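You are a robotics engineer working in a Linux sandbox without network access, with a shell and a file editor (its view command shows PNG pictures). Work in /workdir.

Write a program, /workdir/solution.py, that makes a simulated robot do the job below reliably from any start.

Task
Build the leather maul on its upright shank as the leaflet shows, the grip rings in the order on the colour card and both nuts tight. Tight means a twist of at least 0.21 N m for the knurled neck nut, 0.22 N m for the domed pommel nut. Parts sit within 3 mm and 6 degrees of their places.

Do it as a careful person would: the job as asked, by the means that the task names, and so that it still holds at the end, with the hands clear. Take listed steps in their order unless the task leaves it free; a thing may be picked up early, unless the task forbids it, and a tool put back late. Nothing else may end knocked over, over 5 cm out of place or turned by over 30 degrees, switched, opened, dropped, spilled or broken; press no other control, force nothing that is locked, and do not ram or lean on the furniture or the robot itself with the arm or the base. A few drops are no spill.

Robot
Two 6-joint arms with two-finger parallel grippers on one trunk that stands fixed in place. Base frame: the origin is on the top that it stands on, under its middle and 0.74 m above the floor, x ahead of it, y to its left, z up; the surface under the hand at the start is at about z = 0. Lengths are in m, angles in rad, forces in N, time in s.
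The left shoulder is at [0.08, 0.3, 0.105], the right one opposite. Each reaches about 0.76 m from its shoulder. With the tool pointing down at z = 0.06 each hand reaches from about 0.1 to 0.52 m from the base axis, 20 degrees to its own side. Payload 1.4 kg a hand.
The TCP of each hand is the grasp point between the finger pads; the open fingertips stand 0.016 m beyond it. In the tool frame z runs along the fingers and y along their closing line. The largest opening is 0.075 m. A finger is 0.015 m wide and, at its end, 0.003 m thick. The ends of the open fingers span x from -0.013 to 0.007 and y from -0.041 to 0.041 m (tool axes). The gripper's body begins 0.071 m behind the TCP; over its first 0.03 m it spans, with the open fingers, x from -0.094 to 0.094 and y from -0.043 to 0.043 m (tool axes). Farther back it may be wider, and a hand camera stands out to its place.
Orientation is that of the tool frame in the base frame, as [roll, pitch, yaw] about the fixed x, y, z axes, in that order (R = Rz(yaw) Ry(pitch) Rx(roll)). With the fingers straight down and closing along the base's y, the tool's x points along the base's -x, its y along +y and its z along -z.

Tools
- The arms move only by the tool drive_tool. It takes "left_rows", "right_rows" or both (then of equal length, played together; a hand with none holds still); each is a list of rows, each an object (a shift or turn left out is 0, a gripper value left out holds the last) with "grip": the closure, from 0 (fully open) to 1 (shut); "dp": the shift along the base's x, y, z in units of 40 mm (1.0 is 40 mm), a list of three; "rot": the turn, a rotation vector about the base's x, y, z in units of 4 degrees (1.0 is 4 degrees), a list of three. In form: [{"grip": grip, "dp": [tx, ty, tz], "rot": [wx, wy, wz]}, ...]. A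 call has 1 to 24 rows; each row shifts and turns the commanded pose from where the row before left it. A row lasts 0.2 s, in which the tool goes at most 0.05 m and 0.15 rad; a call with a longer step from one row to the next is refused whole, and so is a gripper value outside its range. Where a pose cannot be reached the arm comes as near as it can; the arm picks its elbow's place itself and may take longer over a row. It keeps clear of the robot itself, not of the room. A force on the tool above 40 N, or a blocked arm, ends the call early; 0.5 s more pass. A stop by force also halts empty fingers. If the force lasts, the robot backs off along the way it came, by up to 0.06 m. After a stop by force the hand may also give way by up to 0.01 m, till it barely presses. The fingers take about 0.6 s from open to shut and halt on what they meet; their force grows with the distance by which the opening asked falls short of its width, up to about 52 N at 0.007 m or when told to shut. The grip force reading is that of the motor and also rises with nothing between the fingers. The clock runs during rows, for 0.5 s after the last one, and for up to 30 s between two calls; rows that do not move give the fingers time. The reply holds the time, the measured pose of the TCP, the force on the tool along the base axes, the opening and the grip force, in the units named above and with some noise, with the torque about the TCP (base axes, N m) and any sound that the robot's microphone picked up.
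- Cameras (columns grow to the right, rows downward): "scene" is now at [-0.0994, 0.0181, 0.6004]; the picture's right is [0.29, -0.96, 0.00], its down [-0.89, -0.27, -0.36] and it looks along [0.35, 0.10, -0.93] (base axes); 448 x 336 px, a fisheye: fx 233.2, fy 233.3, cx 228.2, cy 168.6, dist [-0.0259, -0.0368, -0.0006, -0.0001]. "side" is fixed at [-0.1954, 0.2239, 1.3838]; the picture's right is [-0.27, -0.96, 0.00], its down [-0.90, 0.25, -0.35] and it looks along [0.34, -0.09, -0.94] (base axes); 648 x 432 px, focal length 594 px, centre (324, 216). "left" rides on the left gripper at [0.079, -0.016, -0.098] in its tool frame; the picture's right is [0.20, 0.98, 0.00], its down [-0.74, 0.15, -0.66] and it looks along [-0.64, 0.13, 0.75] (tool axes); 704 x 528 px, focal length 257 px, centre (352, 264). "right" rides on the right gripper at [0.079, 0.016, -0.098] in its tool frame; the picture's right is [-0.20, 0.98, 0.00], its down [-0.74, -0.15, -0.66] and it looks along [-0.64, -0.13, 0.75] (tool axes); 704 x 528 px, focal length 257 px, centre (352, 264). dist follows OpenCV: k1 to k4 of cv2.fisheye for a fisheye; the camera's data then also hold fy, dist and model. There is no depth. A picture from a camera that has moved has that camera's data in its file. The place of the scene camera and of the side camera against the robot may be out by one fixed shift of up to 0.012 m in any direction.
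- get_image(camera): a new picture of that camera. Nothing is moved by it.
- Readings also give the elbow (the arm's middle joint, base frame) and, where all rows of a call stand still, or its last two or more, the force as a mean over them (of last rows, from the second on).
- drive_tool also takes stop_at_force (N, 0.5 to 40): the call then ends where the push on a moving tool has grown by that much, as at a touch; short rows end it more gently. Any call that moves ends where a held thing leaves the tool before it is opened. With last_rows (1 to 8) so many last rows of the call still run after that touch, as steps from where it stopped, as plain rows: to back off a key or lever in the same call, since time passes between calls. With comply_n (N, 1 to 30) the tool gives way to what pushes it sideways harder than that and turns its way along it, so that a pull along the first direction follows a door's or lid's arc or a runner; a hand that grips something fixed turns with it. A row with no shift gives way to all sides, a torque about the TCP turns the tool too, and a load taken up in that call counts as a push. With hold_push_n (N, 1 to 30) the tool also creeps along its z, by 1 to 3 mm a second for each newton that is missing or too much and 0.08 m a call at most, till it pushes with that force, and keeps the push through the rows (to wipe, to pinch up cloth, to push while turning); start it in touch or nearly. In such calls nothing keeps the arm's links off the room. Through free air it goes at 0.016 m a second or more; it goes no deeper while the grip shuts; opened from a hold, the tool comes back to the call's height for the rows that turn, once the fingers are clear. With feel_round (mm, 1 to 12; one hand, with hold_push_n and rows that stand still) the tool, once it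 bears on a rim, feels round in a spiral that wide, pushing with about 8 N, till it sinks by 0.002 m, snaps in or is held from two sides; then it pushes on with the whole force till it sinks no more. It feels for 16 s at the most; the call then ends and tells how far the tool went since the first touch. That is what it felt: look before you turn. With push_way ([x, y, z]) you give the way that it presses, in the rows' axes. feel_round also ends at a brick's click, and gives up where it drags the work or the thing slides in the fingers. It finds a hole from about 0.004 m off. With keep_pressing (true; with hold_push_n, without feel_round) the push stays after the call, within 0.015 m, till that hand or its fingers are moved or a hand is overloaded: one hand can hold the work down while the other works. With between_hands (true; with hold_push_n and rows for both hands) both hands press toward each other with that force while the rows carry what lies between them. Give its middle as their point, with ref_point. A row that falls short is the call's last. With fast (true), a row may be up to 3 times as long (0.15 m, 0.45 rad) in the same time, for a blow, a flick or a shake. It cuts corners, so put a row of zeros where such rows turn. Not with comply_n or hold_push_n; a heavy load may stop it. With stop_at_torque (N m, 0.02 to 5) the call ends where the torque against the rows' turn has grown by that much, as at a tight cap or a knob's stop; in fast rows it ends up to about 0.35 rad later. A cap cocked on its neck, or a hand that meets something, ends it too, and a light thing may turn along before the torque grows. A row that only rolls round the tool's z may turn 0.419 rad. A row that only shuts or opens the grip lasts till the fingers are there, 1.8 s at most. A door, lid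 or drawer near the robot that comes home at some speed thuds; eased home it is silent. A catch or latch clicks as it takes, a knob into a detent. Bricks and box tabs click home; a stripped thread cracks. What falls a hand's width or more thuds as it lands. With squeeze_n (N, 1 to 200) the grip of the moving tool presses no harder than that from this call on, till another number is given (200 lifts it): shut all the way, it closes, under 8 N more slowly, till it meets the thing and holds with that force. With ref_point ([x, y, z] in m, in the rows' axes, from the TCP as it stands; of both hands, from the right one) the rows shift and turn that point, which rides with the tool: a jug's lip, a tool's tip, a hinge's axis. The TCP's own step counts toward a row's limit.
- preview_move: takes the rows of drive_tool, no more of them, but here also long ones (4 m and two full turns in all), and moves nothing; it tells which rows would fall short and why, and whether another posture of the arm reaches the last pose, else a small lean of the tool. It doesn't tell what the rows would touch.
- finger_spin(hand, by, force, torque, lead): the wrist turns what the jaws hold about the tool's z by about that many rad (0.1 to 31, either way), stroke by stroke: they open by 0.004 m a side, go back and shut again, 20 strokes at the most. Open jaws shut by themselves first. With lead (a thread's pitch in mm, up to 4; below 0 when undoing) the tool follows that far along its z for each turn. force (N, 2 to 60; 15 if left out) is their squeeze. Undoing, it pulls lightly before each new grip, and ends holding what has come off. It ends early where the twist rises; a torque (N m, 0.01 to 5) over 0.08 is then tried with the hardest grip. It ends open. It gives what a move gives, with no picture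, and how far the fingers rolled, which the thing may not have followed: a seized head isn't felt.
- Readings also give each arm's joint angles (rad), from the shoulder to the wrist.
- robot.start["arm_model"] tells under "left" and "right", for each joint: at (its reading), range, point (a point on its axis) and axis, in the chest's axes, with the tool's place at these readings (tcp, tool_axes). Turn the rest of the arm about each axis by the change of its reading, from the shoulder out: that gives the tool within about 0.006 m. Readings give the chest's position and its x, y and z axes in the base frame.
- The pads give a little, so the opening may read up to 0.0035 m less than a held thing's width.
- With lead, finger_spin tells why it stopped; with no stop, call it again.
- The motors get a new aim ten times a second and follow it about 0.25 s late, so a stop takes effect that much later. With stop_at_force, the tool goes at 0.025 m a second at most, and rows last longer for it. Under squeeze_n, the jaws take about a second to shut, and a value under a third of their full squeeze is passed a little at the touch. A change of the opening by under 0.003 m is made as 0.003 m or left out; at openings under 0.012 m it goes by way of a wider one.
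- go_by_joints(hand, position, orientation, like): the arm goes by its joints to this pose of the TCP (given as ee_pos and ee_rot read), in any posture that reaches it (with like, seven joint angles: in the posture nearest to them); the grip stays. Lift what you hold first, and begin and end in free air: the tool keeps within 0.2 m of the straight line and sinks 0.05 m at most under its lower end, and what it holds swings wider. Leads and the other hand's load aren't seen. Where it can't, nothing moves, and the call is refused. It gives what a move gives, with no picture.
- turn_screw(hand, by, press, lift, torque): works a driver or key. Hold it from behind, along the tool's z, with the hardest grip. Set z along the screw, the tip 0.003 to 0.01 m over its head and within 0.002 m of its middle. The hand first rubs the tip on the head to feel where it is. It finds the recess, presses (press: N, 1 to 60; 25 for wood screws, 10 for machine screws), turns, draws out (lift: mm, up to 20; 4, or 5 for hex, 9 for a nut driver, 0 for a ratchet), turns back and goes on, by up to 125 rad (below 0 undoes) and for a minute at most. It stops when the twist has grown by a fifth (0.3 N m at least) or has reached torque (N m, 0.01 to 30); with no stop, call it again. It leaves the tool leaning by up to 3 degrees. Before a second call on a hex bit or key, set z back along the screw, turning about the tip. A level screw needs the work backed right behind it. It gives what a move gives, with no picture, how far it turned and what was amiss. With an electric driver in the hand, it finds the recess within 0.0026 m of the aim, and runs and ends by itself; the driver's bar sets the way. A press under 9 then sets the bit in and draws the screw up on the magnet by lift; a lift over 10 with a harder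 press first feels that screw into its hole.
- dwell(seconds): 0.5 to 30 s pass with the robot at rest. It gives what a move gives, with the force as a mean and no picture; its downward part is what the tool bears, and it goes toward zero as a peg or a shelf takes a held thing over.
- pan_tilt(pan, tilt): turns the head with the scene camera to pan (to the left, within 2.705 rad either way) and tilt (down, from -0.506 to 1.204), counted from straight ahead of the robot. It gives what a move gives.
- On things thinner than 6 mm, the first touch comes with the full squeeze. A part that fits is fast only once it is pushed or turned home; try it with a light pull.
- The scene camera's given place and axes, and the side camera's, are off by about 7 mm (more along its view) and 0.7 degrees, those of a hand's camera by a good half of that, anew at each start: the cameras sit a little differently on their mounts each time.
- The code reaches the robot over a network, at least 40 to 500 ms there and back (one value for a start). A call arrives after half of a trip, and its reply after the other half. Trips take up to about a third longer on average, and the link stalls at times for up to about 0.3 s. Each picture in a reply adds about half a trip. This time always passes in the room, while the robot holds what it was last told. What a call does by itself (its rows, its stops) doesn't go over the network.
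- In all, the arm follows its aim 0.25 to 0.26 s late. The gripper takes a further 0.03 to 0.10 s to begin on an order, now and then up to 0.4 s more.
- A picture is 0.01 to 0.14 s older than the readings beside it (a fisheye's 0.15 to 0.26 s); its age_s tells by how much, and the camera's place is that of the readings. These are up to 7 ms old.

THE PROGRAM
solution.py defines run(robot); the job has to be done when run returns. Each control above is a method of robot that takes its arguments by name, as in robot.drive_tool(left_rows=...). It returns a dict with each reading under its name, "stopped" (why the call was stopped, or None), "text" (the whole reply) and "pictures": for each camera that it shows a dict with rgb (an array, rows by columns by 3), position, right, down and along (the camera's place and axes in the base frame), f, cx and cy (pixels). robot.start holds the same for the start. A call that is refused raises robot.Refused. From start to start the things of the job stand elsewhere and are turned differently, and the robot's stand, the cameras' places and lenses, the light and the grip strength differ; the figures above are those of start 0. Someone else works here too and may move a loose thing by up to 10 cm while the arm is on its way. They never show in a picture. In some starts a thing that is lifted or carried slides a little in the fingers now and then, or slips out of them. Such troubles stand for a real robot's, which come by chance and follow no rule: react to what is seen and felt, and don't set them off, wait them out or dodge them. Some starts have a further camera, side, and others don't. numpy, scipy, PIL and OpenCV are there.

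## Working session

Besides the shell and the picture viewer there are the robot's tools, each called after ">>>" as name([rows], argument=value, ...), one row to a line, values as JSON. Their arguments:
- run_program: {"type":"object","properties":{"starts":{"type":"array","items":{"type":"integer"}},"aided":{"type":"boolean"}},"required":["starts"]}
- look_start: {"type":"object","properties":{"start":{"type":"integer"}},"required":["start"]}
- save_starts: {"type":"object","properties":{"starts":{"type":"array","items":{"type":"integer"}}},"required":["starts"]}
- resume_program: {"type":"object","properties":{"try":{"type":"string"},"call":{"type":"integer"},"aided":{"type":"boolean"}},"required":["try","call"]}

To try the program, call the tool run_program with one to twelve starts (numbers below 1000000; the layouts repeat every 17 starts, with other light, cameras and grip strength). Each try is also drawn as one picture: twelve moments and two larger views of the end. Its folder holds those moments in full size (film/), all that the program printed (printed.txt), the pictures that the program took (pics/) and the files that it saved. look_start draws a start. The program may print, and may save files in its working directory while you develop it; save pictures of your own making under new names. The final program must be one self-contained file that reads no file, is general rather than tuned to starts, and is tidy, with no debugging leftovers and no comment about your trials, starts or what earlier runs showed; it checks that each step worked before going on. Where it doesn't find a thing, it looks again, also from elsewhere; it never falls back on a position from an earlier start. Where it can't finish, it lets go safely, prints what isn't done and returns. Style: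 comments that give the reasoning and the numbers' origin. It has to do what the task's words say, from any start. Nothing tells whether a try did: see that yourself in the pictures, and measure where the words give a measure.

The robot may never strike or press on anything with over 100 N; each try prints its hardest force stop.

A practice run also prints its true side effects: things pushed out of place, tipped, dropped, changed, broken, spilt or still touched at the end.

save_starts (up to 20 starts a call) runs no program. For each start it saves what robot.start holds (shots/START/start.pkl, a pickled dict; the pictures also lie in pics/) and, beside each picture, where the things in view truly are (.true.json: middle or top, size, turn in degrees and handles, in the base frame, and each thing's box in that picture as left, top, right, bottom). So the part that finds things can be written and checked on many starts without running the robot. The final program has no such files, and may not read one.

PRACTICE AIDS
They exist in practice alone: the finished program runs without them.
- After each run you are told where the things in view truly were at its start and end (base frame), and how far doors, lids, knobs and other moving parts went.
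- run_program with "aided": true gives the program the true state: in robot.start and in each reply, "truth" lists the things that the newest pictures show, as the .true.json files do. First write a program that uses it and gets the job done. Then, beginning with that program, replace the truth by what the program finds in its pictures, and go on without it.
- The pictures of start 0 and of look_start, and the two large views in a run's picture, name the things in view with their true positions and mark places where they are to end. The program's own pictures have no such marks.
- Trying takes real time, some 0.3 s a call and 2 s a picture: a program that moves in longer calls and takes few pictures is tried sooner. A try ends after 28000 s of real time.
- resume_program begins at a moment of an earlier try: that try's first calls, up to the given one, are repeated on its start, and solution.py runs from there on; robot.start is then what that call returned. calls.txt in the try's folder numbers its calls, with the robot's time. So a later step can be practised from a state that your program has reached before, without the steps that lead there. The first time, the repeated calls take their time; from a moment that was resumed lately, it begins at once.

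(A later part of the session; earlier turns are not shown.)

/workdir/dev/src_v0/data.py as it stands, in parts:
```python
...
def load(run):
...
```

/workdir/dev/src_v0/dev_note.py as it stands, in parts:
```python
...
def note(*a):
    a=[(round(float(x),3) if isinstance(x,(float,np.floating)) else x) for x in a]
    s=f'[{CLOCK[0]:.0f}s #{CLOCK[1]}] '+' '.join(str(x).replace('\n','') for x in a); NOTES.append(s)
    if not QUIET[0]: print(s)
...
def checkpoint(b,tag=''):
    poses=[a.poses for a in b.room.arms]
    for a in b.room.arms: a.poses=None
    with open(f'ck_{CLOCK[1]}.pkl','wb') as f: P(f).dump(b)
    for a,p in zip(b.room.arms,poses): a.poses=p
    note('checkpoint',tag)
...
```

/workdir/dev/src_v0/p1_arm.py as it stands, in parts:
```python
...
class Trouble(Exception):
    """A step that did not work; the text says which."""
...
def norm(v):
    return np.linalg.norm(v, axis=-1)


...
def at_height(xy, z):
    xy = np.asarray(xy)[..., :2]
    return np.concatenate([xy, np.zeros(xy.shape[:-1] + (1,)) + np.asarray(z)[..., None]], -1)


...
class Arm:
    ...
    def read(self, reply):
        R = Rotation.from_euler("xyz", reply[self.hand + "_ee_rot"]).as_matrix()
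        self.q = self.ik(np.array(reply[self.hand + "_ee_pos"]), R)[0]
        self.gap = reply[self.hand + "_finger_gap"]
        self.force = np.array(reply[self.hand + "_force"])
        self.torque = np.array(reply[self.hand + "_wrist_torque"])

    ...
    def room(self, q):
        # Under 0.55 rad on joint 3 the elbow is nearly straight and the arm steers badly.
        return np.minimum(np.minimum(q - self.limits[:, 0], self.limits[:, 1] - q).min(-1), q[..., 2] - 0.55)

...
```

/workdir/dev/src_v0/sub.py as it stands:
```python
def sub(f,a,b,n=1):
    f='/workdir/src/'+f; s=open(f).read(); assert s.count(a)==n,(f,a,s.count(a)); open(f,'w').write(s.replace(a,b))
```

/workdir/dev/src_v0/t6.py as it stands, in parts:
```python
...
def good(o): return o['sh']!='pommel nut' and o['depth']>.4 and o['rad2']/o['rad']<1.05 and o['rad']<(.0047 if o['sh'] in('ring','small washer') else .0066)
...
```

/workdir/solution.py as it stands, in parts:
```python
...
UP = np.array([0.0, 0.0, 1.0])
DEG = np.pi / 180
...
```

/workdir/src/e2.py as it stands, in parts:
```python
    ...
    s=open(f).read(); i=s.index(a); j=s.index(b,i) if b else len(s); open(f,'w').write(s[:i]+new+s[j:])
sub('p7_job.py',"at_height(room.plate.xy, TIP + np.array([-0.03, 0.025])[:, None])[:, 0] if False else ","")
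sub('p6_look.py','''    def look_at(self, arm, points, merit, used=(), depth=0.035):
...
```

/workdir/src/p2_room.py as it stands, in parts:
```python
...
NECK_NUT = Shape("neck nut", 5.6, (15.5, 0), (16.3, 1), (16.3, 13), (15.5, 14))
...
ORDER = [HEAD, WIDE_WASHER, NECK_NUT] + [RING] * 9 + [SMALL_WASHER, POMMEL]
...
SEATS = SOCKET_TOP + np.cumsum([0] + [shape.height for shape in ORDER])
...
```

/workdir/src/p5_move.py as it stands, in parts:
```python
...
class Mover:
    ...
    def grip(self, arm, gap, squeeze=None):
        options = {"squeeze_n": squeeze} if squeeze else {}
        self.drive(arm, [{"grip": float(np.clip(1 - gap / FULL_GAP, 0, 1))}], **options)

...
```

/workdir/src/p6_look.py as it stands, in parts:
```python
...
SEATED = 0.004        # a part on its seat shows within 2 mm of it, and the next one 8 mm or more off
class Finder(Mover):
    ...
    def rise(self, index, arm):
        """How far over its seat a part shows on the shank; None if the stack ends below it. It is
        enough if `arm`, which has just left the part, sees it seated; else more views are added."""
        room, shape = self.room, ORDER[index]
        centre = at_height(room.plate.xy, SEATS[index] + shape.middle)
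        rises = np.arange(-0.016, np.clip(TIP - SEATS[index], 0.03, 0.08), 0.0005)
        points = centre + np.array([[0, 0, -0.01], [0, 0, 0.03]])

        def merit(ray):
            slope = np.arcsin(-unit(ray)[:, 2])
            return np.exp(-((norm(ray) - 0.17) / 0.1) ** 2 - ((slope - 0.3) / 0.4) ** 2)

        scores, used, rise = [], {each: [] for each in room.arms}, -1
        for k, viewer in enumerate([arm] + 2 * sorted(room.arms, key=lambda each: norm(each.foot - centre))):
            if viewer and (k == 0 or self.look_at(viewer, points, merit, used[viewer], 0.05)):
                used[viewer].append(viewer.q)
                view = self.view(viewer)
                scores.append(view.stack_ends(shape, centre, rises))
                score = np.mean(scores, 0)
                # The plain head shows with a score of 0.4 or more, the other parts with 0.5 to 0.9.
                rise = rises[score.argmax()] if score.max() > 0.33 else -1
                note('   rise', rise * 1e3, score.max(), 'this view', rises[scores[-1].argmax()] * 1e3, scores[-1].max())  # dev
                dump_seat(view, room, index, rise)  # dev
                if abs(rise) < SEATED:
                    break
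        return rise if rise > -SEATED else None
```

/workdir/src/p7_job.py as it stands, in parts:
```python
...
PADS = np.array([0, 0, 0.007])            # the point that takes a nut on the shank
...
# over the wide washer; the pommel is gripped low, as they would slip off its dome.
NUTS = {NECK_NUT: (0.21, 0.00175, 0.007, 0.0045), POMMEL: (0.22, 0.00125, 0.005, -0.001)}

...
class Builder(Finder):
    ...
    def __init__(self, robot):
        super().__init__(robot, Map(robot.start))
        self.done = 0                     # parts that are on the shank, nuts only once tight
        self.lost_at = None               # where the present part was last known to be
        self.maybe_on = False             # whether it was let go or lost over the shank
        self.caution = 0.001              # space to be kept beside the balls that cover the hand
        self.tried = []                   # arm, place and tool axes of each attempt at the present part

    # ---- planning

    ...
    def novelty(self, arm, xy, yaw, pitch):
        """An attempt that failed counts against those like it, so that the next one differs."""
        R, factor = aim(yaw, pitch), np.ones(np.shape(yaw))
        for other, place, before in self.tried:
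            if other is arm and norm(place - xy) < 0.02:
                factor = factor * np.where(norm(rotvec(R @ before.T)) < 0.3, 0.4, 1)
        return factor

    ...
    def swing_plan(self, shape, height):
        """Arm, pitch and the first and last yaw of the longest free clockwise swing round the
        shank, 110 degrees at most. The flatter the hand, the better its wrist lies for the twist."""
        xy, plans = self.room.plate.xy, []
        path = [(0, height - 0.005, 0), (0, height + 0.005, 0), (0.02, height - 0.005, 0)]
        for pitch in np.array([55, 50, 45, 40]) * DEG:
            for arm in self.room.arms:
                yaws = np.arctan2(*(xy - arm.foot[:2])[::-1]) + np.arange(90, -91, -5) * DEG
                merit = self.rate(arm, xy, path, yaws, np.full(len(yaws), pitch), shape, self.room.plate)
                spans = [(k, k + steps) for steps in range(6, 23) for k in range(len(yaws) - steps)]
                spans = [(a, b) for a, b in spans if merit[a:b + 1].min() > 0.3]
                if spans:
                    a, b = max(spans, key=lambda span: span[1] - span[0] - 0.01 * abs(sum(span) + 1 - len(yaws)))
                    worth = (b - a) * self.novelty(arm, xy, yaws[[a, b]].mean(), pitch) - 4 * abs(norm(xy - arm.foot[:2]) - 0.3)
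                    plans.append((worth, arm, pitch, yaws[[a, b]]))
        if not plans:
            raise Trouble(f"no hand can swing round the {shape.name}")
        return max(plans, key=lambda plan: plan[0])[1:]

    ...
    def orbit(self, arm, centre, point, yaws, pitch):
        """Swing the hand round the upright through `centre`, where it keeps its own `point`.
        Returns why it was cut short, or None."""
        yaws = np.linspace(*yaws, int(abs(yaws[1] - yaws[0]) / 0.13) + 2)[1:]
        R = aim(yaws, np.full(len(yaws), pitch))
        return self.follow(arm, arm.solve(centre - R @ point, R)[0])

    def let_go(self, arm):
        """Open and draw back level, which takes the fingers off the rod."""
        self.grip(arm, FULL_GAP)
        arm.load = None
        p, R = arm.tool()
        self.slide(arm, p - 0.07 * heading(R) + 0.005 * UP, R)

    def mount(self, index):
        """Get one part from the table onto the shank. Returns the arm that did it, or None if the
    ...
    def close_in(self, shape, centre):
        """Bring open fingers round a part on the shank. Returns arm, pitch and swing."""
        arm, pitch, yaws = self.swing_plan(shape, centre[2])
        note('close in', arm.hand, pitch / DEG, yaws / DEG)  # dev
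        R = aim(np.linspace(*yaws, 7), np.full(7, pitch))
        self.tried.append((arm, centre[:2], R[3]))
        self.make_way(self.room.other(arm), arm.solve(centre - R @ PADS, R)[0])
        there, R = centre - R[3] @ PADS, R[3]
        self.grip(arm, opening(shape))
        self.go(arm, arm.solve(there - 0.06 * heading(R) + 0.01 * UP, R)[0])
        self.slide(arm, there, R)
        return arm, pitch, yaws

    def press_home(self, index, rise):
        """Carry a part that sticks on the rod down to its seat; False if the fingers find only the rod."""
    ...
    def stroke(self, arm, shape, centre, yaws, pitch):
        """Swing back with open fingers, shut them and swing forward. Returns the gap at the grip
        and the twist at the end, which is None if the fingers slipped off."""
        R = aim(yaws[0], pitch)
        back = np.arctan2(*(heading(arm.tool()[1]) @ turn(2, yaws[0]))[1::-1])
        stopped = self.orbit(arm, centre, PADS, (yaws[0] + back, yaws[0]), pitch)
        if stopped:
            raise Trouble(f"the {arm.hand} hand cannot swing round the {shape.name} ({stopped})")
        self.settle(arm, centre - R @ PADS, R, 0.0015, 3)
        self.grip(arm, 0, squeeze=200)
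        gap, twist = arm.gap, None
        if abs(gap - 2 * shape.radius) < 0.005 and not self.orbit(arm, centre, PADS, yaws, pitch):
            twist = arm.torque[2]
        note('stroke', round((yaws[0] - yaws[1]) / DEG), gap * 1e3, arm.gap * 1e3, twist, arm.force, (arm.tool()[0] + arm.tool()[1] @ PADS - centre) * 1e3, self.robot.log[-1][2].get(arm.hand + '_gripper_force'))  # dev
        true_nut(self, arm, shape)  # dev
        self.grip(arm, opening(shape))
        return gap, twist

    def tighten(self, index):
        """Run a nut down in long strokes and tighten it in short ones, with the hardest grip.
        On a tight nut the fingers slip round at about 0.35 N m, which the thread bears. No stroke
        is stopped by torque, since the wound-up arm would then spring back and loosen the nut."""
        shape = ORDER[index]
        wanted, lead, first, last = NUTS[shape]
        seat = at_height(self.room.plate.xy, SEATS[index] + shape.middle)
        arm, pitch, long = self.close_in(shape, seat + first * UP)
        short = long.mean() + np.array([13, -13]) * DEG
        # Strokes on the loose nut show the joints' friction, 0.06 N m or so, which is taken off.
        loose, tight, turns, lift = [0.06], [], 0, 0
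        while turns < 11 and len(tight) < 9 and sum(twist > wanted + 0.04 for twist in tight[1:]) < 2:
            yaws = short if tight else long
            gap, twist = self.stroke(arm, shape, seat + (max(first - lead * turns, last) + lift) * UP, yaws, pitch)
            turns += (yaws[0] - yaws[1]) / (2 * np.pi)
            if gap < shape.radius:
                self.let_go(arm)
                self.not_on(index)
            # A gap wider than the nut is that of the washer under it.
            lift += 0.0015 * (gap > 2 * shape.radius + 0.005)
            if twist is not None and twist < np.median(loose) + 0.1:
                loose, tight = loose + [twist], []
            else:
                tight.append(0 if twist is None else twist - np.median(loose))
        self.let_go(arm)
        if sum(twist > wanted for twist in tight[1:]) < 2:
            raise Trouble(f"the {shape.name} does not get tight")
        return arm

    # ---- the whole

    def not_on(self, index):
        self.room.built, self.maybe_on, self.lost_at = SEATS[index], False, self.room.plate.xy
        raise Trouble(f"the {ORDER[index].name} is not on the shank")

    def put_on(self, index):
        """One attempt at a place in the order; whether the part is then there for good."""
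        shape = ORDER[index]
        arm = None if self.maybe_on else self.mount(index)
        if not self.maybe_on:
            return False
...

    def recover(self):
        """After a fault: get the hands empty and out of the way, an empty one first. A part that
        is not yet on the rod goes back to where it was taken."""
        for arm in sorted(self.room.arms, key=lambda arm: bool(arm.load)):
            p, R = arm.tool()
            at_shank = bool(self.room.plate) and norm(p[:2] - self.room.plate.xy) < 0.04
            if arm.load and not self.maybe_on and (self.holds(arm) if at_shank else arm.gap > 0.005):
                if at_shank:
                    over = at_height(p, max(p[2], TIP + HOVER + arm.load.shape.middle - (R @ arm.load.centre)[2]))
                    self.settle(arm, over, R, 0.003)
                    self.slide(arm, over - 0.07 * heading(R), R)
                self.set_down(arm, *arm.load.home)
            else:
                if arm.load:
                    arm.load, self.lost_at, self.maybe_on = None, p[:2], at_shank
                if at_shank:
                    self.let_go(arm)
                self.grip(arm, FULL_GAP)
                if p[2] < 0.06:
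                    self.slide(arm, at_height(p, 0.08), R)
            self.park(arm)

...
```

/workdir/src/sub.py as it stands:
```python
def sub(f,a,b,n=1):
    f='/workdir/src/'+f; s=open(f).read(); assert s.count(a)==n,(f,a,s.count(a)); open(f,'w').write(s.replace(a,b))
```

```bash
cd /workdir/src; cp -r /workdir/src /workdir/dev/src_v1 2>/dev/null; cat > /tmp/e.py <<'E'
from sub import sub
f='p7_job.py'
sub(f,"NUTS = {NECK_NUT: (0.21, 0.00175, 0.007, 0.0045),","NUTS = {NECK_NUT: (0.21, 0.00175, 0.011, 0.0065),")
sub(f,"""        self.tried = []                   # arm, place and tool axes of each attempt at the present part
""","""        self.tried = []                   # arm, place and tool axes of each attempt at the present part
        self.swung = []                   # arm and pitch of each attempt to work it on the shank
""")
sub(f,"""                    worth = (b - a) * self.novelty(arm, xy, yaws[[a, b]].mean(), pitch) - 4 * abs(norm(xy - arm.foot[:2]) - 0.3)
""","""                    # Stretched far out, an arm strays from its path and drags the shank along.
                    worth = (b - a) * 0.6 ** self.swung.count((arm, pitch)) - 40 * norm(xy - arm.foot[:2])
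""")
sub(f,"""        self.tried.append((arm, centre[:2], R[3]))
""","""        self.swung.append((arm, pitch))
""")
sub(f,"""        \"\"\"Swing back with open fingers, shut them and swing forward. Returns the gap at the grip
        and the twist at the end, which is None if the fingers slipped off.\"\"\"
""","""        \"\"\"Swing back with open fingers, shut them and swing forward. Returns by how much the gap
        at the grip exceeded the nut's width, and the twist at the end, which is None if the fingers
        missed the nut and 0 if the swing was cut short.\"\"\"
""")
sub(f,"""        gap, twist = arm.gap, None
        if abs(gap - 2 * shape.radius) < 0.005 and not self.orbit(arm, centre, PADS, yaws, pitch):
            twist = arm.torque[2]
        note('stroke', round((yaws[0] - yaws[1]) / DEG), gap * 1e3,""","""        excess, twist = arm.gap - 2 * shape.radius, None
        if -0.003 < excess < 0.006:
            stopped = self.orbit(arm, centre, PADS, yaws, pitch)
            twist = 0 if stopped else arm.torque[2]
        note('stroke', round((yaws[0] - yaws[1]) / DEG), excess * 1e3,""")
sub(f,"        return gap, twist\n","        return excess, twist\n")
a=open(f).read()
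i=a.index("    def tighten(self, index):"); j=a.index("    def recover(self):")
a=a[:i]+'''    def tighten(self, index):
        """Run a nut down in long strokes and tighten it in short ones, with the hardest grip.
        On a tight nut the fingers slip round at about 0.35 N m, which the thread bears. No stroke
        is stopped by torque, since the wound-up arm would then spring back and loosen the nut.
        Returns the arm used and whether the nut is tight."""
        shape = ORDER[index]
        wanted, lead, first, last = NUTS[shape]
        seat = at_height(self.room.plate.xy, SEATS[index] + shape.middle)
        arm, pitch, long = self.close_in(shape, seat + first * UP)
        short = long.mean() + np.array([13, -13]) * DEG
        # Strokes on the loose nut show the joints' friction, 0.06 N m or so, which is taken off.
        loose, tight, turns, lifts = [0.06], [], 0, []
        # Either nut is down after six turns.
        while turns < 9 and len(lifts) < 6 and len(tight) < 9 and sum(twist > wanted + 0.04 for twist in tight[1:]) < 2:
            yaws = short if tight else long
            height = max(first - lead * turns, last) + np.clip(sum(lifts), -0.006, 0.012)
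            excess, twist = self.stroke(arm, shape, seat + height * UP, yaws, pitch)
            if twist is None:
                # Too wide a gap is that of the washer under the nut, too narrow a one that of the rod over it.
                lifts.append(0.003 * np.sign(excess))
                continue
            turns += (yaws[0] - yaws[1]) / (2 * np.pi)
            if twist and twist < np.median(loose) + 0.1:
                loose, tight = loose + [twist], []
            else:
                tight.append(twist - np.median(loose))
        self.let_go(arm)
        return arm, sum(twist > wanted for twist in tight[1:]) >= 2

    # ---- the whole

    def put_on(self, index):
        """One attempt at a place in the order; whether the part is then there for good."""
        shape, tight = ORDER[index], False
        arm = None if self.maybe_on else self.mount(index)
        if not self.maybe_on:
            return False
        self.room.built = SEATS[index + 1]
        if shape in NUTS and arm or self.swung and shape in NUTS:
            checkpoint(self, 'tighten')  # dev
            arm, tight = self.tighten(index)
        rise = self.rise(index, arm)
        return True

'''+a[j:]
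open(f,'w').write(a)
E
python3 /tmp/e.py; grep -n "not_on\|maybe_on" p7_job.py
```

```text
45:        self.maybe_on = False             # whether it was let go or lost over the shank
362:            self.maybe_on = True
380:        self.maybe_on = True
448:                self.not_on(index)
462:    def not_on(self, index):
463:        self.room.built, self.maybe_on, self.lost_at = SEATS[index], False, self.room.plate.xy
469:        arm = None if self.maybe_on else self.mount(index)
470:        if not self.maybe_on:
482:            self.not_on(index)
493:            if arm.load and not self.maybe_on and (self.holds(arm) if at_shank else arm.gap > 0.005):
501:                    arm.load, self.lost_at, self.maybe_on = None, p[:2], at_shank
532:            self.lost_at, self.maybe_on, self.caution, self.tried = None, False, 0.001, []Traceback (most recent call last):
  File "/tmp/e.py", line 1, in <module>
    from sub import sub
ModuleNotFoundError: No module named 'sub'
```

```bash
cd /workdir/src; python3 - <<'E'
s=open('/tmp/e.py').read()
i=s.index('        shape, tight = ORDER[index], False'); j=s.index("'''+a[j:]")
s=s[:i]+'''        room, shape = self.room, ORDER[index]
        arm = None if self.maybe_on else self.mount(index)
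        if not self.maybe_on:
            return False
        room.built = SEATS[index + 1]
        checkpoint(self, 'on')  # dev
        arm, tight = self.tighten(index) if shape in NUTS else (arm, False)
        rise = self.rise(index, arm)
        if tight:
            # Gap and twist tell that a nut is on and tight; the picture adds whether it is down.
            if rise is not None and rise > SEATED:
                print(f"The {shape.name} is tight, but seems to stand {1000 * rise:.0f} mm over its seat.")
            return True
        if rise is None:
            room.built, self.maybe_on, self.lost_at = SEATS[index], False, room.plate.xy
            raise Trouble(f"the {shape.name} is not on the shank")
        # A loose nut rests on the start of its thread, up to 0.01 over its seat.
        if rise > SEATED + 0.01 * (shape in NUTS) and self.press_home(index, rise):
            raise Trouble(f"the {shape.name} stuck {1000 * rise:.0f} mm over its seat")
        if shape in NUTS:
            raise Trouble(f"the {shape.name} does not get tight")
        return True

'''+s[j:]
s+='''
sub(f,"self.lost_at, self.maybe_on, self.caution, self.tried = None, False, 0.001, []","self.begin_part()")
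sub(f,"""        self.lost_at = None               # where the present""","""        self.begin_part()

    def begin_part(self):
        self.lost_at = None               # where the present""")
'''
open('/workdir/src/e.py','w').write(s)
E
python3 e.py; rm e.py; python3 t28.py 4 16 8 2; python3 build.py dev; cat build.py
```

```text
4 [0.33 0.21] l0.28: 140 150  -5  -5 r0.58: 100  90  -5  -5 ->l55/110 | l0.28: 100 100 100 100 r0.58:  60  20  -5  -5 ->l55/100 |
16 [ 0.28 -0.14] l0.49: 140 140  -5  -5 r0.27: 140 145  -5  -5 ->r55/110 | l0.49: 110 100  90  60 r0.27: 100 100 100  95 ->r55/100 |
8 [ 0.33 -0.19] l0.56: 110 110  -5  -5 r0.29: 140 150  -5  -5 ->r55/110 | l0.56:  70  50  -5  -5 r0.29: 105 105 100 100 ->r55/105 |
2 [0.34 0.  ] l0.41: 150 150  -5  -5 r0.42: 145 150  -5  -5 ->l55/110 | l0.41: 120 115 110 100 r0.42: 120 115 110 100 ->l55/110 |
[0.06 0.3  0.  ]
1899 lines
"""python3 build.py [dev]: concatenate the sections into solution.py"""
import sys,glob,os
os.chdir('/workdir/src'); dev=len(sys.argv)>1
out=open('p0_head.txt').read() if os.path.exists('p0_head.txt') else ''
for f in sorted(glob.glob('p[1-9]_*.py')):
    L=[l for l in open(f).read().split('\n') if not l.endswith('# build') and (dev or not l.endswith('# dev'))]
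    out+='\n'.join(L).rstrip('\n')+'\n'
if dev:
    out=out.replace('from dev_note import','import sys; sys.path.insert(0,"/workdir/src")\nfrom dev_note import',1)+'\nimport dev_note\nrun=dev_note.logged(run,globals())\n'
    out=out.replace('print(f"Trying again','note("TROUBLE",trouble); print(f"Trying again').replace('print(f"Stopped','note("STOPPED",trouble); print(f"Stopped')
else:
    while '\n\n\n\n' in out: out=out.replace('\n\n\n\n','\n\n\n')
open('/workdir/solution.py','w').write(out); compile(out,'s','exec'); print(len(out.split('\n')),'lines')
```

>>> run_program(starts=[35,38,39,42,47,50], aided=true)

```text
start 35: the program ran to its end; ended at 1488 s after 712 calls; force stops 0; side effects: none; picture: runs/024_start35/film.png
truly, at the start (base frame, m): maul head middle [0.104, -0.107, 0.03], turned -146.0 degrees; wide brass washer middle [0.224, -0.103, 0.004], turned 180.0 degrees; leather grip ring middle [0.361, -0.323, 0.005], turned 68.0 degrees; leather grip ring middle [0.391, 0.062, 0.005], turned 27.0 degrees; leather grip ring middle [0.326, -0.191, 0.005], turned -138.0 degrees; leather grip ring middle [0.235, 0.266, 0.005], turned -165.0 degrees; leather grip ring middle [0.195, 0.028, 0.005], turned 8.0 degrees; leather grip ring middle [0.335, -0.254, 0.005], turned -127.0 degrees; leather grip ring middle [0.222, 0.201, 0.005], turned 150.0 degrees; leather grip ring middle [0.352, -0.089, 0.005], turned -88.0 degrees; leather grip ring middle [0.358, 0.133, 0.005], turned 156.0 degrees; small brass washer middle [0.368, -0.034, 0.004], turned 54.0 degrees; knurled neck nut middle [0.253, -0.369, 0.007], turned 105.0 degrees; domed pommel nut middle [0.291, -0.115, 0.011], turned -105.0 degrees; colour card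 middle [0.416, 0.291, 0.068], turned -53.0 degrees; leaflet middle [0.536, -0.234, 0.133], turned -91.0 degrees
truly, at the end (base frame, m): maul head middle [0.28, 0.01, 0.05], turned -95.0 degrees; wide brass washer middle [0.28, 0.01, 0.084], turned -165.0 degrees; leather grip ring middle [0.28, 0.01, 0.107], turned 126.0 degrees; leather grip ring middle [0.28, 0.01, 0.117], turned 7.0 degrees; leather grip ring middle [0.28, 0.01, 0.127], turned -132.0 degrees; leather grip ring middle [0.28, 0.01, 0.157], turned -167.0 degrees; leather grip ring middle [0.28, 0.01, 0.147], turned -19.0 degrees; leather grip ring middle [0.28, 0.01, 0.137], turned -83.0 degrees; leather grip ring middle [0.28, 0.01, 0.167], turned 130.0 degrees; leather grip ring middle [0.28, 0.01, 0.177], turned -101.0 degrees; leather grip ring middle [0.28, 0.01, 0.187], turned 129.0 degrees; small brass washer middle [0.28, 0.01, 0.195], turned -19.0 degrees; knurled neck nut middle [0.28, 0.01, 0.095], turned 175.0 degrees; domed pommel nut middle [0.28, 0.01, 0.21], turned -110.0 degrees; colour card middle [0.416, 0.291, 0.068], turned -53.0 degrees; leaflet middle [0.536, -0.234, 0.133], turned -91.0 degrees
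end [1488.1, 712] 90 779

start 38: the program ran to its end; ended at 1780 s after 874 calls; force stops 1, the hardest at 48 N; side effects: none; picture: runs/024_start38/film.png
truly, at the start (base frame, m): maul head middle [0.201, 0.102, 0.03], turned -121.0 degrees; wide brass washer middle [0.267, 0.332, 0.004], turned -169.0 degrees; leather grip ring middle [0.37, 0.066, 0.005], turned 16.0 degrees; leather grip ring middle [0.266, 0.397, 0.005], turned -3.0 degrees; leather grip ring middle [0.443, -0.019, 0.005], turned -35.0 degrees; leather grip ring middle [0.381, 0.327, 0.005], turned 155.0 degrees; leather grip ring middle [0.421, 0.477, 0.005], turned 155.0 degrees; leather grip ring middle [0.216, -0.026, 0.005], turned -69.0 degrees; leather grip ring middle [0.452, 0.143, 0.005], turned -148.0 degrees; leather grip ring middle [0.313, -0.002, 0.005], turned 76.0 degrees; leather grip ring middle [0.255, 0.475, 0.005], turned -47.0 degrees; small brass washer middle [0.438, -0.076, 0.004], turned -174.0 degrees; knurled neck nut middle [0.285, 0.088, 0.007], turned 94.0 degrees; domed pommel nut middle [0.144, -0.049, 0.011], turned -96.0 degrees; maul shank middle [0.33, 0.21, 0.11], turned -90.0 degrees; colour card middle [0.606, 0.422, 0.068], turned -92.0 degrees
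truly, at the end (base frame, m): maul head middle [0.33, 0.211, 0.05], turned -39.0 degrees; wide brass washer middle [0.33, 0.211, 0.084], turned 137.0 degrees; leather grip ring middle [0.33, 0.21, 0.107], turned 34.0 degrees; leather grip ring middle [0.33, 0.21, 0.177], turned -114.0 degrees; leather grip ring middle [0.33, 0.21, 0.167], turned -11.0 degrees; leather grip ring middle [0.33, 0.21, 0.157], turned 128.0 degrees; leather grip ring middle [0.33, 0.21, 0.147], turned 106.0 degrees; leather grip ring middle [0.33, 0.21, 0.137], turned -26.0 degrees; leather grip ring middle [0.33, 0.21, 0.127], turned -174.0 degrees; leather grip ring middle [0.33, 0.21, 0.117], turned 105.0 degrees; leather grip ring middle [0.33, 0.211, 0.187], turned -111.0 degrees; small brass washer middle [0.33, 0.211, 0.195], turned -151.0 degrees; knurled neck nut middle [0.33, 0.21, 0.095], turned 96.0 degrees; domed pommel nut middle [0.33, 0.21, 0.21], turned -53.0 degrees; maul shank middle [0.33, 0.21, 0.11], turned -91.0 degrees
Trying again: the left arm finds no free way.
Trying again: the left arm was stopped (left hand out of reach, approached as far as the arm can: row 5 (row 5: the arm would meet the robot's body; short by 0.003 m and 0.0 rad)).
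Trying again: the left arm finds no free way.
Trying again: the left arm was stopped (stopped in row 3 (left hand): the force on the tool passed its limit at 48 N (the readings are from after the stop); the commanded pose is now the measured one).
Trying again: the fingers did not close on the ring.
end [1780.3, 874] 98 982

start 39: the program ran to its end; ended at 1336 s after 718 calls; force stops 0; side effects: none; picture: runs/024_start39/film.png
truly, at the start (base frame, m): maul head middle [0.294, 0.128, 0.03], turned -82.0 degrees; wide brass washer middle [0.128, 0.069, 0.004], turned 164.0 degrees; leather grip ring middle [0.152, -0.152, 0.005], turned -142.0 degrees; leather grip ring middle [0.268, 0.417, 0.005], turned -33.0 degrees; leather grip ring middle [0.274, -0.249, 0.005], turned -50.0 degrees; leather grip ring middle [0.442, 0.256, 0.005], turned 35.0 degrees; leather grip ring middle [0.27, 0.274, 0.005], turned -180.0 degrees; leather grip ring middle [0.236, 0.008, 0.005], turned 116.0 degrees; leather grip ring middle [0.34, 0.237, 0.005], turned -122.0 degrees; leather grip ring middle [0.153, -0.086, 0.005], turned 150.0 degrees; leather grip ring middle [0.181, 0.163, 0.005], turned -40.0 degrees; small brass washer middle [0.352, -0.085, 0.004], turned 10.0 degrees; knurled neck nut middle [0.408, -0.046, 0.007], turned -16.0 degrees; domed pommel nut middle [0.283, -0.128, 0.011], turned 178.0 degrees; leaflet middle [0.558, -0.312, 0.133], turned -92.0 degrees; colour card middle [0.575, 0.171, 0.068], turned -74.0 degrees
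truly, at the end (base frame, m): maul head middle [0.33, 0.011, 0.05], turned -102.0 degrees; wide brass washer middle [0.33, 0.01, 0.084], turned 127.0 degrees; leather grip ring middle [0.33, 0.01, 0.137], turned -113.0 degrees; leather grip ring middle [0.33, 0.01, 0.177], turned -113.0 degrees; leather grip ring middle [0.33, 0.01, 0.167], turned -10.0 degrees; leather grip ring middle [0.33, 0.011, 0.107], turned -7.0 degrees; leather grip ring middle [0.33, 0.01, 0.147], turned 123.0 degrees; leather grip ring middle [0.33, 0.01, 0.157], turned 109.0 degrees; leather grip ring middle [0.33, 0.01, 0.127], turned -158.0 degrees; leather grip ring middle [0.33, 0.01, 0.117], turned 178.0 degrees; leather grip ring middle [0.33, 0.01, 0.187], turned -68.0 degrees; small brass washer middle [0.33, 0.01, 0.195], turned -15.0 degrees; knurled neck nut middle [0.33, 0.01, 0.095], turned -30.0 degrees; domed pommel nut middle [0.33, 0.01, 0.21], turned 168.0 degrees; leaflet middle [0.558, -0.312, 0.133], turned -92.0 degrees; maul shank middle [0.33, 0.01, 0.11], turned -91.0 degrees
Trying again: the fingers did not close on the head.
end [1335.8, 718] 93 750

start 42: the program ran to its end; ended at 1331 s after 768 calls; force stops 0; side effects: none; picture: runs/024_start42/film.png
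truly, at the start (base frame, m): maul head middle [0.347, 0.121, 0.03], turned 58.0 degrees; wide brass washer middle [0.083, -0.099, 0.004], turned 16.0 degrees; leather grip ring middle [0.115, -0.471, 0.005], turned -175.0 degrees; leather grip ring middle [0.203, -0.077, 0.005], turned -100.0 degrees; leather grip ring middle [0.398, -0.526, 0.005], turned -161.0 degrees; leather grip ring middle [0.22, -0.163, 0.005], turned 14.0 degrees; leather grip ring middle [0.458, -0.116, 0.005], turned 98.0 degrees; leather grip ring middle [0.272, -0.322, 0.005], turned 104.0 degrees; leather grip ring middle [0.295, -0.018, 0.005], turned -15.0 degrees; leather grip ring middle [0.343, -0.297, 0.005], turned -129.0 degrees; leather grip ring middle [0.539, -0.137, 0.005], turned 167.0 degrees; small brass washer middle [0.308, -0.521, 0.004], turned -162.0 degrees; knurled neck nut middle [0.456, -0.205, 0.007], turned -53.0 degrees; domed pommel nut middle [0.392, -0.387, 0.011], turned 69.0 degrees; maul shank middle [0.33, -0.19, 0.11], turned -90.0 degrees; colour card middle [0.472, 0.081, 0.068], turned -78.0 degrees
truly, at the end (base frame, m): maul head middle [0.33, -0.19, 0.05], turned 17.0 degrees; wide brass washer middle [0.33, -0.19, 0.084], turned -5.0 degrees; leather grip ring middle [0.329, -0.19, 0.157], turned -161.0 degrees; leather grip ring middle [0.33, -0.19, 0.117], turned -124.0 degrees; leather grip ring middle [0.329, -0.19, 0.167], turned -109.0 degrees; leather grip ring middle [0.33, -0.19, 0.137], turned -34.0 degrees; leather grip ring middle [0.33, -0.19, 0.147], turned 121.0 degrees; leather grip ring middle [0.33, -0.19, 0.107], turned 159.0 degrees; leather grip ring middle [0.33, -0.19, 0.127], turned -44.0 degrees; leather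 grip ring middle [0.33, -0.19, 0.177], turned -147.0 degrees; leather grip ring middle [0.329, -0.19, 0.187], turned 166.0 degrees; small brass washer middle [0.329, -0.19, 0.195], turned -103.0 degrees; knurled neck nut middle [0.33, -0.19, 0.095], turned -82.0 degrees; domed pommel nut middle [0.33, -0.19, 0.21], turned 93.0 degrees; maul shank middle [0.33, -0.19, 0.11], turned -91.0 degrees; leaflet middle [0.599, -0.44, 0.133], turned -90.0 degrees
Trying again: the right arm was stopped (right hand out of reach, approached as far as the arm can: row 3 (row 3: the arm would meet the robot's body; short by 0.008 m and 0.0 rad)).
Trying again: the right arm was stopped (right hand out of reach, approached as far as the arm can: row 1 (row 1: the arm would meet the robot's body; short by 0.003 m and 0.0 rad)).
end [1331.3, 768] 94 741

start 47: the program ran to its end; ended at 1606 s after 741 calls; force stops 1, the hardest at 40 N; side effects: none; picture: runs/024_start47/film.png
truly, at the start (base frame, m): maul head middle [0.162, 0.131, 0.03], turned 25.0 degrees; wide brass washer middle [0.464, -0.106, 0.004], turned 34.0 degrees; leather grip ring middle [0.139, -0.161, 0.005], turned -13.0 degrees; leather grip ring middle [0.235, -0.15, 0.005], turned -99.0 degrees; leather grip ring middle [0.402, -0.566, 0.005], turned -133.0 degrees; leather grip ring middle [0.176, -0.218, 0.005], turned -178.0 degrees; leather grip ring middle [0.409, 0.17, 0.005], turned -16.0 degrees; leather grip ring middle [0.352, -0.083, 0.005], turned -70.0 degrees; leather grip ring middle [0.197, 0.023, 0.005], turned -164.0 degrees; leather grip ring middle [0.442, -0.195, 0.005], turned -32.0 degrees; leather grip ring middle [0.369, -0.333, 0.005], turned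 -118.0 degrees; small brass washer middle [0.333, -0.501, 0.004], turned 174.0 degrees; knurled neck nut middle [0.225, -0.559, 0.007], turned 157.0 degrees; domed pommel nut middle [0.297, -0.337, 0.011], turned -22.0 degrees; maul shank middle [0.33, -0.19, 0.11], turned -90.0 degrees; leaflet middle [0.555, -0.499, 0.133], turned -95.0 degrees
truly, at the end (base frame, m): maul head middle [0.33, -0.19, 0.05], turned -44.0 degrees; wide brass washer middle [0.33, -0.19, 0.084], turned 57.0 degrees; leather grip ring middle [0.33, -0.19, 0.157], turned -140.0 degrees; leather grip ring middle [0.33, -0.19, 0.117], turned -133.0 degrees; leather grip ring middle [0.33, -0.19, 0.127], turned -74.0 degrees; leather grip ring middle [0.33, -0.19, 0.137], turned 103.0 degrees; leather grip ring middle [0.331, -0.19, 0.147], turned -50.0 degrees; leather grip ring middle [0.33, -0.19, 0.107], turned -15.0 degrees; leather grip ring middle [0.33, -0.19, 0.167], turned 147.0 degrees; leather grip ring middle [0.33, -0.19, 0.177], turned -78.0 degrees; leather grip ring middle [0.33, -0.19, 0.187], turned -92.0 degrees; small brass washer middle [0.33, -0.19, 0.195], turned -129.0 degrees; knurled neck nut middle [0.33, -0.19, 0.095], turned -142.0 degrees; domed pommel nut middle [0.33, -0.19, 0.21], turned -19.0 degrees; maul shank middle [0.33, -0.19, 0.11], turned -91.0 degrees; leaflet middle [0.555, -0.499, 0.133], turned -95.0 degrees
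Trying again: the right arm was stopped (right hand out of reach, approached as far as the arm can: row 5 (row 5: the arm would meet the robot's body; short by 0.005 m and 0.0 rad)).
Trying again: the fingers did not close on the pommel nut.
end [1605.8, 741] 99 834

start 50: the program ran to its end; ended at 1497 s after 803 calls; force stops 0; side effects: maul pommel on the floor; picture: runs/024_start50/film.png
truly, at the start (base frame, m): maul head middle [0.142, 0.083, 0.03], turned 40.0 degrees; wide brass washer middle [0.389, 0.019, 0.004], turned -51.0 degrees; leather grip ring middle [0.409, -0.365, 0.005], turned 28.0 degrees; leather grip ring middle [0.313, 0.195, 0.005], turned -167.0 degrees; leather grip ring middle [0.293, -0.433, 0.005], turned 78.0 degrees; leather grip ring middle [0.234, 0.093, 0.005], turned -127.0 degrees; leather grip ring middle [0.304, -0.004, 0.005], turned -169.0 degrees; leather grip ring middle [0.154, -0.37, 0.005], turned 29.0 degrees; leather grip ring middle [0.407, 0.117, 0.005], turned -51.0 degrees; leather grip ring middle [0.248, -0.047, 0.005], turned -175.0 degrees; leather grip ring middle [0.441, -0.075, 0.005], turned -21.0 degrees; small brass washer middle [0.15, -0.222, 0.004], turned 87.0 degrees; knurled neck nut middle [0.25, -0.332, 0.007], turned -109.0 degrees; domed pommel nut middle [0.27, -0.505, 0.011], turned 19.0 degrees; leaflet middle [0.549, -0.39, 0.133], turned -90.0 degrees; maul shank middle [0.28, -0.14, 0.11], turned -90.0 degrees
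truly, at the end (base frame, m): maul head middle [0.28, -0.14, 0.05], turned -14.0 degrees; wide brass washer middle [0.28, -0.139, 0.084], turned -108.0 degrees; leather grip ring middle [0.28, -0.14, 0.137], turned 77.0 degrees; leather grip ring middle [0.28, -0.14, 0.117], turned 153.0 degrees; leather grip ring middle [0.28, -0.14, 0.167], turned 145.0 degrees; leather grip ring middle [0.28, -0.14, 0.107], turned -139.0 degrees; leather grip ring middle [0.28, -0.14, 0.147], turned 180.0 degrees; leather grip ring middle [0.28, -0.14, 0.157], turned 142.0 degrees; leather grip ring middle [0.28, -0.14, 0.127], turned -84.0 degrees; leather grip ring middle [0.28, -0.14, 0.177], turned -165.0 degrees; leather grip ring middle [0.28, -0.14, 0.187], turned -28.0 degrees; small brass washer middle [0.28, -0.14, 0.196], turned 151.0 degrees; knurled neck nut middle [0.28, -0.14, 0.095], turned -37.0 degrees; maul shank middle [0.28, -0.14, 0.11], turned -90.0 degrees; leaflet middle [0.549, -0.39, 0.133], turned -90.0 degrees; colour card middle [0.555, 0.081, 0.068], turned -94.0 degrees
Trying again: the right arm was stopped (right hand out of reach, approached as far as the arm can: row 4 (row 4: the arm would meet the robot's body; short by 0.014 m and 0.0 rad)).
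Trying again: the left arm was stopped on its way (stopped in row 7 (left hand): the held thing left the tool; the commanded pose is now the measured one).
Trying again: the left arm was stopped on its way (stopped in row 7 (left hand): the held thing left the tool; the commanded pose is now the measured one).
Trying again: the right arm finds no free way.
Trying again: the right arm finds no free way.
Trying again: the right arm was stopped on its way (stopped in row 17 (right hand): the held thing left the tool; the commanded pose is now the measured one).
Trying again: the pommel nut is nowhere to be seen.
Trying again: the right arm cannot reach there.
Trying again: the right arm cannot reach there.
Trying again: the right arm cannot reach there.
Trying again: the right arm cannot reach there.
Trying again: the right arm cannot reach there.
Trying again: the right arm cannot reach there.
Trying again: the right arm cannot reach there.
Trying again: the right arm cannot reach there.
Trying again: the right arm cannot reach there.
Trying again: the right arm cannot reach there.
Stopped: the pommel nut could not be put on. Not done: pommel nut.
While clearing the hands: the right arm cannot reach there.
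While clearing the hands: the right arm cannot reach there.
While clearing the hands: the right arm cannot reach there.
end [1497.3, 803] 128 665
```

```bash
cd /workdir/runs; cat ../dev/brief.sh; cat ../src/moved.py; cd ../src; python3 moved.py 024_start50; tail -n 60 ../runs/024_start50/notes.txt | grep -v "checkpoint" | cut -c1-200 | head -60
```

```text
#!/bin/bash
# brief.sh RUN...: key lines of notes
for r in "$@"; do echo "== $r"; grep -hE 'TROUBLE|STOPPED|relay|pulled|stroke 26|Traceback|!|assign ' /workdir/runs/$r/notes.txt | grep -v 'drive_tool stopped in row.*held thing' | sed -E 's/drive_tool (left|right) hand out of reach, approached as far as the arm can/OOR \1/; s/the commanded pose is now the measured one//' | cut -c1-${W:-150}; done
import sys,pickle,numpy as np
for run in sys.argv[1:]:
    log=pickle.load(open(f'/workdir/runs/{run}/log.pkl','rb')); seen=[]; print(run)
    for i,(n,kw,r) in enumerate(log):
        for t in r.get('truth') or []:
            c=np.array(t['centre'])
            if c[2]<t['size'][2]/2+.002 and not any(np.linalg.norm(c-s)<.012 for s in seen):
                seen.append(c)
                if i>55: print('  ',i,t['name'],c,t['tilt'])
024_start50
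   102 wide brass washer [ 0.346 -0.039  0.004] 0
   124 wide brass washer [ 0.34  -0.057  0.004] 0
   487 leather grip ring [ 0.331 -0.267  0.005] 1
   658 domed pommel nut [-0.417 -0.341 -0.729] 176
[1349s #713] scan right 0 of 2
[1349s #713] assign [25.]
[1351s #715] scan right 0 of 2
[1351s #715] assign [25.]
[1360s #718] scan left 0 of 2
[1360s #718] assign [25.]
[1369s #721] scan right 0 of 2
[1369s #721] assign [25.]
[1373s #723] scan right 0 of 1
[1373s #723] assign [25.]
[1382s #726] scan left 0 of 1
[1382s #726] assign [25.]
[1403s #738] scan right 0 of 4
[1403s #738] assign [25.]
[1408s #740] scan right 0 of 2
[1408s #740] assign [25.]
[1414s #743] scan left 0 of 2
[1414s #743] assign [25.]
[1422s #746] scan right 0 of 2
[1422s #746] assign [25.]
[1426s #748] scan right 0 of 2
[1426s #748] assign [25.]
[1433s #751] scan left 0 of 2
[1433s #751] assigned [25.]
[1433s #751] TROUBLE the pommel nut is nowhere to be seen
[1440s #754] close in right 55.0 [ 86.11 -13.89]
[1450s #759] stroke 100 -29.5 6.5 None [-0.6  0.6  0.5] [ 0.05  0.49 -0.66] 53.0
[1450s #759]    TRUE nut [(0.11, -91.0, 0)]
[1456s #763] stroke 100 -29.4 6.6 None [-0.2  0.  -1.1] [-0.07  0.12 -0.  ] 53.6
[1456s #763]    TRUE nut [(0.11, -91.0, 0)]
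[1460s #767] stroke 100 -29.4 6.6 None [ 0.  -1.   0.8] [0.   1.84 2.19] 53.1
[1460s #767]    TRUE nut [(0.11, -91.0, 0)]
[1465s #771] stroke 100 -29.4 6.6 None [-0.5 -1.1  0.3] [0.41 0.87 1.79] 53.1
[1465s #771]    TRUE nut [(0.11, -90.0, 1)]
[1469s #774] stroke 100 -29.4 6.6 None [-1.2  0.  -0.4] [0.87 1.35 1.29] 52.4
[1469s #774]    TRUE nut [(0.11, -90.0, 1)]
[1473s #777] stroke 100 -29.4 6.6 None [-0.4 -0.1  1. ] [0.31 0.41 2.03] 52.7
[1473s #777]    TRUE nut [(0.11, -90.0, 0)]
[1475s #779] TROUBLE the right arm cannot reach there
[1477s #781] TROUBLE the right arm cannot reach there
[1479s #783] TROUBLE the right arm cannot reach there
[1481s #785] TROUBLE the right arm cannot reach there
[1482s #787] TROUBLE the right arm cannot reach there
[1484s #789] TROUBLE the right arm cannot reach there
[1486s #791] TROUBLE the right arm cannot reach there
[1488s #793] TROUBLE the right arm cannot reach there
[1490s #795] TROUBLE the right arm cannot reach there
[1492s #797] TROUBLE the right arm cannot reach there
[1492s #797] STOPPED the pommel nut could not be put on
```

View /workdir/runs/024_start50/film.png

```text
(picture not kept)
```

```bash
cd /workdir/runs; grep -nE "TROUBLE|plan|relay|take|gap|!" 024_start50/notes.txt | cut -c1-190 | sed -n '1,200p' | grep -vE "plan [3-9] |take ring|gap 3[01]" | head -40; cd ../src; python3 - <<'E'
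import pickle,numpy as np
np.set_printoptions(precision=3,suppress=True,linewidth=200)
log=pickle.load(open('/workdir/runs/024_start50/log.pkl','rb'))
for i in range(645,664):
    n,kw,r=log[i]
    rows=kw.get('right_rows') or kw.get('left_rows') or []
    P=[(t['centre'],t['tilt']) for t in r.get('truth') or [] if 'pommel' in t['name']]
    print(i,n,list(kw)[:2],len(rows),r.get('clock'),r.get('right_ee_pos'),r.get('right_ee_rot'),r.get('right_finger_gap'),P, [l for l in r['text'].split('\n') if 'sound' in l or 'heard' in l])
E
```

```text
23:[115s #49] plan 0 head [0.15 0.09] 0.963 right
24:[137s #59] take head right 77 55 off [ 0.08  0.25 -0.5 ] map [ 0.1  -0.22]
25:[140s #61] gap 54.6
36:[176s #81]    ! drive_tool right hand out of reach, approached as far as the arm can: row 4 (row 4: the arm would meet the robot's body; short by 0.014 m and 0.0 rad)
37:[176s #81] TROUBLE the right arm was stopped (right hand out of reach, approached as far as the arm can: row 4 (row 4: the arm would meet the robot's body; short by 0.014 m and 0.0 rad))
43:[194s #89] plan 1 wide washer [0.4  0.03] 0.707 left
44:[208s #97] take wide washer left -46 40 off [ 0.81 -0.28  1.49] map [0.24 0.15]
45:[212s #99] gap 45.1
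46:[220s #102]    ! drive_tool stopped in row 7 (left hand): the held thing left the tool; the commanded pose is now the measured one
47:[220s #102] TROUBLE the left arm was stopped on its way (stopped in row 7 (left hand): the held thing left the tool; the commanded pose is now the measured one)
52:[236s #109] plan 1 wide washer [ 0.35 -0.03] 0.588 left
53:[260s #121] take wide washer left -62 40 off [-1.12 -0.52  1.63] map [-0.04  0.12]
54:[263s #123] gap 45.1
55:[266s #124]    ! drive_tool stopped in row 7 (left hand): the held thing left the tool; the commanded pose is now the measured one
56:[266s #124] TROUBLE the left arm was stopped on its way (stopped in row 7 (left hand): the held thing left the tool; the commanded pose is now the measured one)
61:[282s #131] plan 1 wide washer [ 0.35 -0.05] 0.56 left
62:[306s #143] take wide washer left -92 40 off [0.06 0.28 1.48] map [-0.02  0.16]
63:[309s #145] gap 44.5
84:[340s #167] plan 2 neck nut [ 0.26 -0.32] 0.607 right
85:[361s #177] take neck nut right -56 40 off [1.02 0.41 2.05] map [ 0.04 -0.2 ]
86:[364s #179] gap 32.1
99:[405s #199]    ! drive_tool right hand out of reach, approached as far as the arm can: row 4 (row 4: the arm would meet the robot's body; short by 0.023 m and 0.087 rad)
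100:[406s #200]    ! drive_tool right hand out of reach, approached as far as the arm can: row 1 (row 1: the arm would meet the robot's body; short by 0.019 m and 0.07 rad)
101:[407s #201]    ! drive_tool right hand out of reach, approached as far as the arm can: row 1 (row 1: the arm would meet the robot's body; short by 0.02 m and 0.07 rad)
102:[407s #201] TROUBLE the right arm finds no free way
106:[422s #208]    ! drive_tool right hand out of reach, approached as far as the arm can: row 8 (row 8: the arm would meet the robot's body; short by 0.018 m and 0.035 rad)
107:[423s #209]    ! drive_tool right hand out of reach, approached as far as the arm can: row 1 (row 1: the arm would meet the robot's body; short by 0.023 m and 0.052 rad)
108:[424s #210]    ! drive_tool right hand out of reach, approached as far as the arm can: row 1 (row 1: the arm would meet the robot's body; short by 0.024 m and 0.052 rad)
109:[424s #210] TROUBLE the right arm finds no free way
260:[911s #472] relay [ 0.16 -0.36] [ 0.34 -0.26]
305:[1044s #550] plan 10 ring [ 0.26 -0.04] 0.707 left
322:[1086s #578] plan 11 ring [ 0.45 -0.07] 0.72 left
339:[1128s #608] plan 12 small washer [ 0.16 -0.22] 0.667 left
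340:[1145s #619] take small washer left -107 40 off [-0.12 -0.64  0.73] map [-3.47 -1.32]
357:[1177s #642] plan 13 pommel nut [ 0.28 -0.5 ] 0.509 right
358:[1189s #650] take pommel nut right -42 40 off [-0.03 -0.19  1.81] map [0.35 0.09]
359:[1193s #652] gap 35.0
360:[1205s #655]    ! drive_tool heard: thud stopped in row 17 (right hand): the held thing left the tool; the commanded pose is now the measured one
361:[1205s #655] TROUBLE the right arm was stopped on its way (stopped in row 17 (right hand): the held thing left the tool; the commanded pose is now the measured one)
363:[1211s #658]    ! drive_tool heard: thud, thud
645 get_image ['camera'] 0 None None None None [([0.27, -0.505, 0.011], 0)] []
646 drive_tool ['right_rows'] 4 1184.3 [0.2641, -0.4888, 0.032] [-3.058, 0.63, 2.512] 0.0517 [([0.27, -0.505, 0.011], 0)] []
647 drive_tool ['right_rows'] 5 1186.0 [0.2639, -0.488, 0.0074] [-3.063, 0.621, 2.511] 0.0517 [([0.27, -0.505, 0.011], 0)] []
648 drive_tool ['right_rows'] 2 1187.1 [0.2641, -0.4878, 0.0073] [-3.065, 0.621, 2.511] 0.0517 [([0.27, -0.505, 0.011], 0)] []
649 drive_tool ['right_rows'] 2 1188.2 [0.2637, -0.4884, 0.0071] [-3.061, 0.627, 2.513] 0.0517 [([0.27, -0.505, 0.011], 0)] []
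650 drive_tool ['right_rows'] 2 1189.3 [0.264, -0.488, 0.0071] [-3.063, 0.626, 2.515] 0.0517 [([0.27, -0.505, 0.011], 0)] []
651 drive_tool ['right_rows', 'squeeze_n'] 1 1191.3 [0.267, -0.4904, 0.0069] [-3.067, 0.635, 2.51] 0.035 [([0.271, -0.506, 0.011], 0)] []
652 drive_tool ['right_rows'] 4 1192.8 [0.2587, -0.4824, 0.0319] [-3.07, 0.583, 2.508] 0.035 [([0.263, -0.498, 0.034], 3)] []
653 drive_tool ['left_rows'] 24 1198.3 [0.2588, -0.4825, 0.032] [-3.07, 0.583, 2.508] 0.035 [([0.263, -0.498, 0.034], 3)] []
654 drive_tool ['left_rows'] 3 1199.7 [0.2588, -0.4825, 0.0321] [-3.07, 0.583, 2.508] 0.035 [([0.263, -0.498, 0.034], 3)] []
655 drive_tool ['right_rows'] 18 1204.8 [0.2406, -0.2023, 0.2388] [-3.115, 0.651, -2.337] 0.0 [([0.441, -0.685, 0.018], 97)] ['heard: thud']
656 drive_tool ['left_rows'] 1 1205.7 [0.2406, -0.2023, 0.2388] [-3.115, 0.651, -2.337] 0.0 [([0.244, -0.612, 0.018], 90)] []
657 drive_tool ['right_rows'] 1 1207.0 [0.2406, -0.2023, 0.2388] [-3.115, 0.651, -2.335] 0.075 [([0.032, -0.54, 0.018], 90)] []
658 drive_tool ['right_rows'] 15 1210.8 [0.1893, -0.3636, 0.259] [-3.056, 0.7, 2.811] 0.075 [([-0.417, -0.341, -0.729], 176)] ['heard: thud, thud']
659 drive_tool ['right_rows'] 17 1215.0 [0.2051, -0.2463, 0.1641] [3.031, 0.342, -2.3] 0.075 [([-0.417, -0.341, -0.729], 180)] []
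660 get_image ['camera'] 0 None None None None [([-0.417, -0.341, -0.729], 180)] []
661 drive_tool ['right_rows'] 10 1218.4 [0.1578, -0.1961, 0.1725] [3.063, 0.409, -2.963] 0.075 [([-0.417, -0.341, -0.729], 180)] []
662 get_image ['camera'] 0 None None None None [([-0.417, -0.341, -0.729], 180)] []
663 drive_tool ['right_rows'] 10 1221.8 [0.1864, -0.3659, 0.2563] [-3.053, 0.695, 2.789] 0.075 [([-0.417, -0.341, -0.729], 180)] []
```

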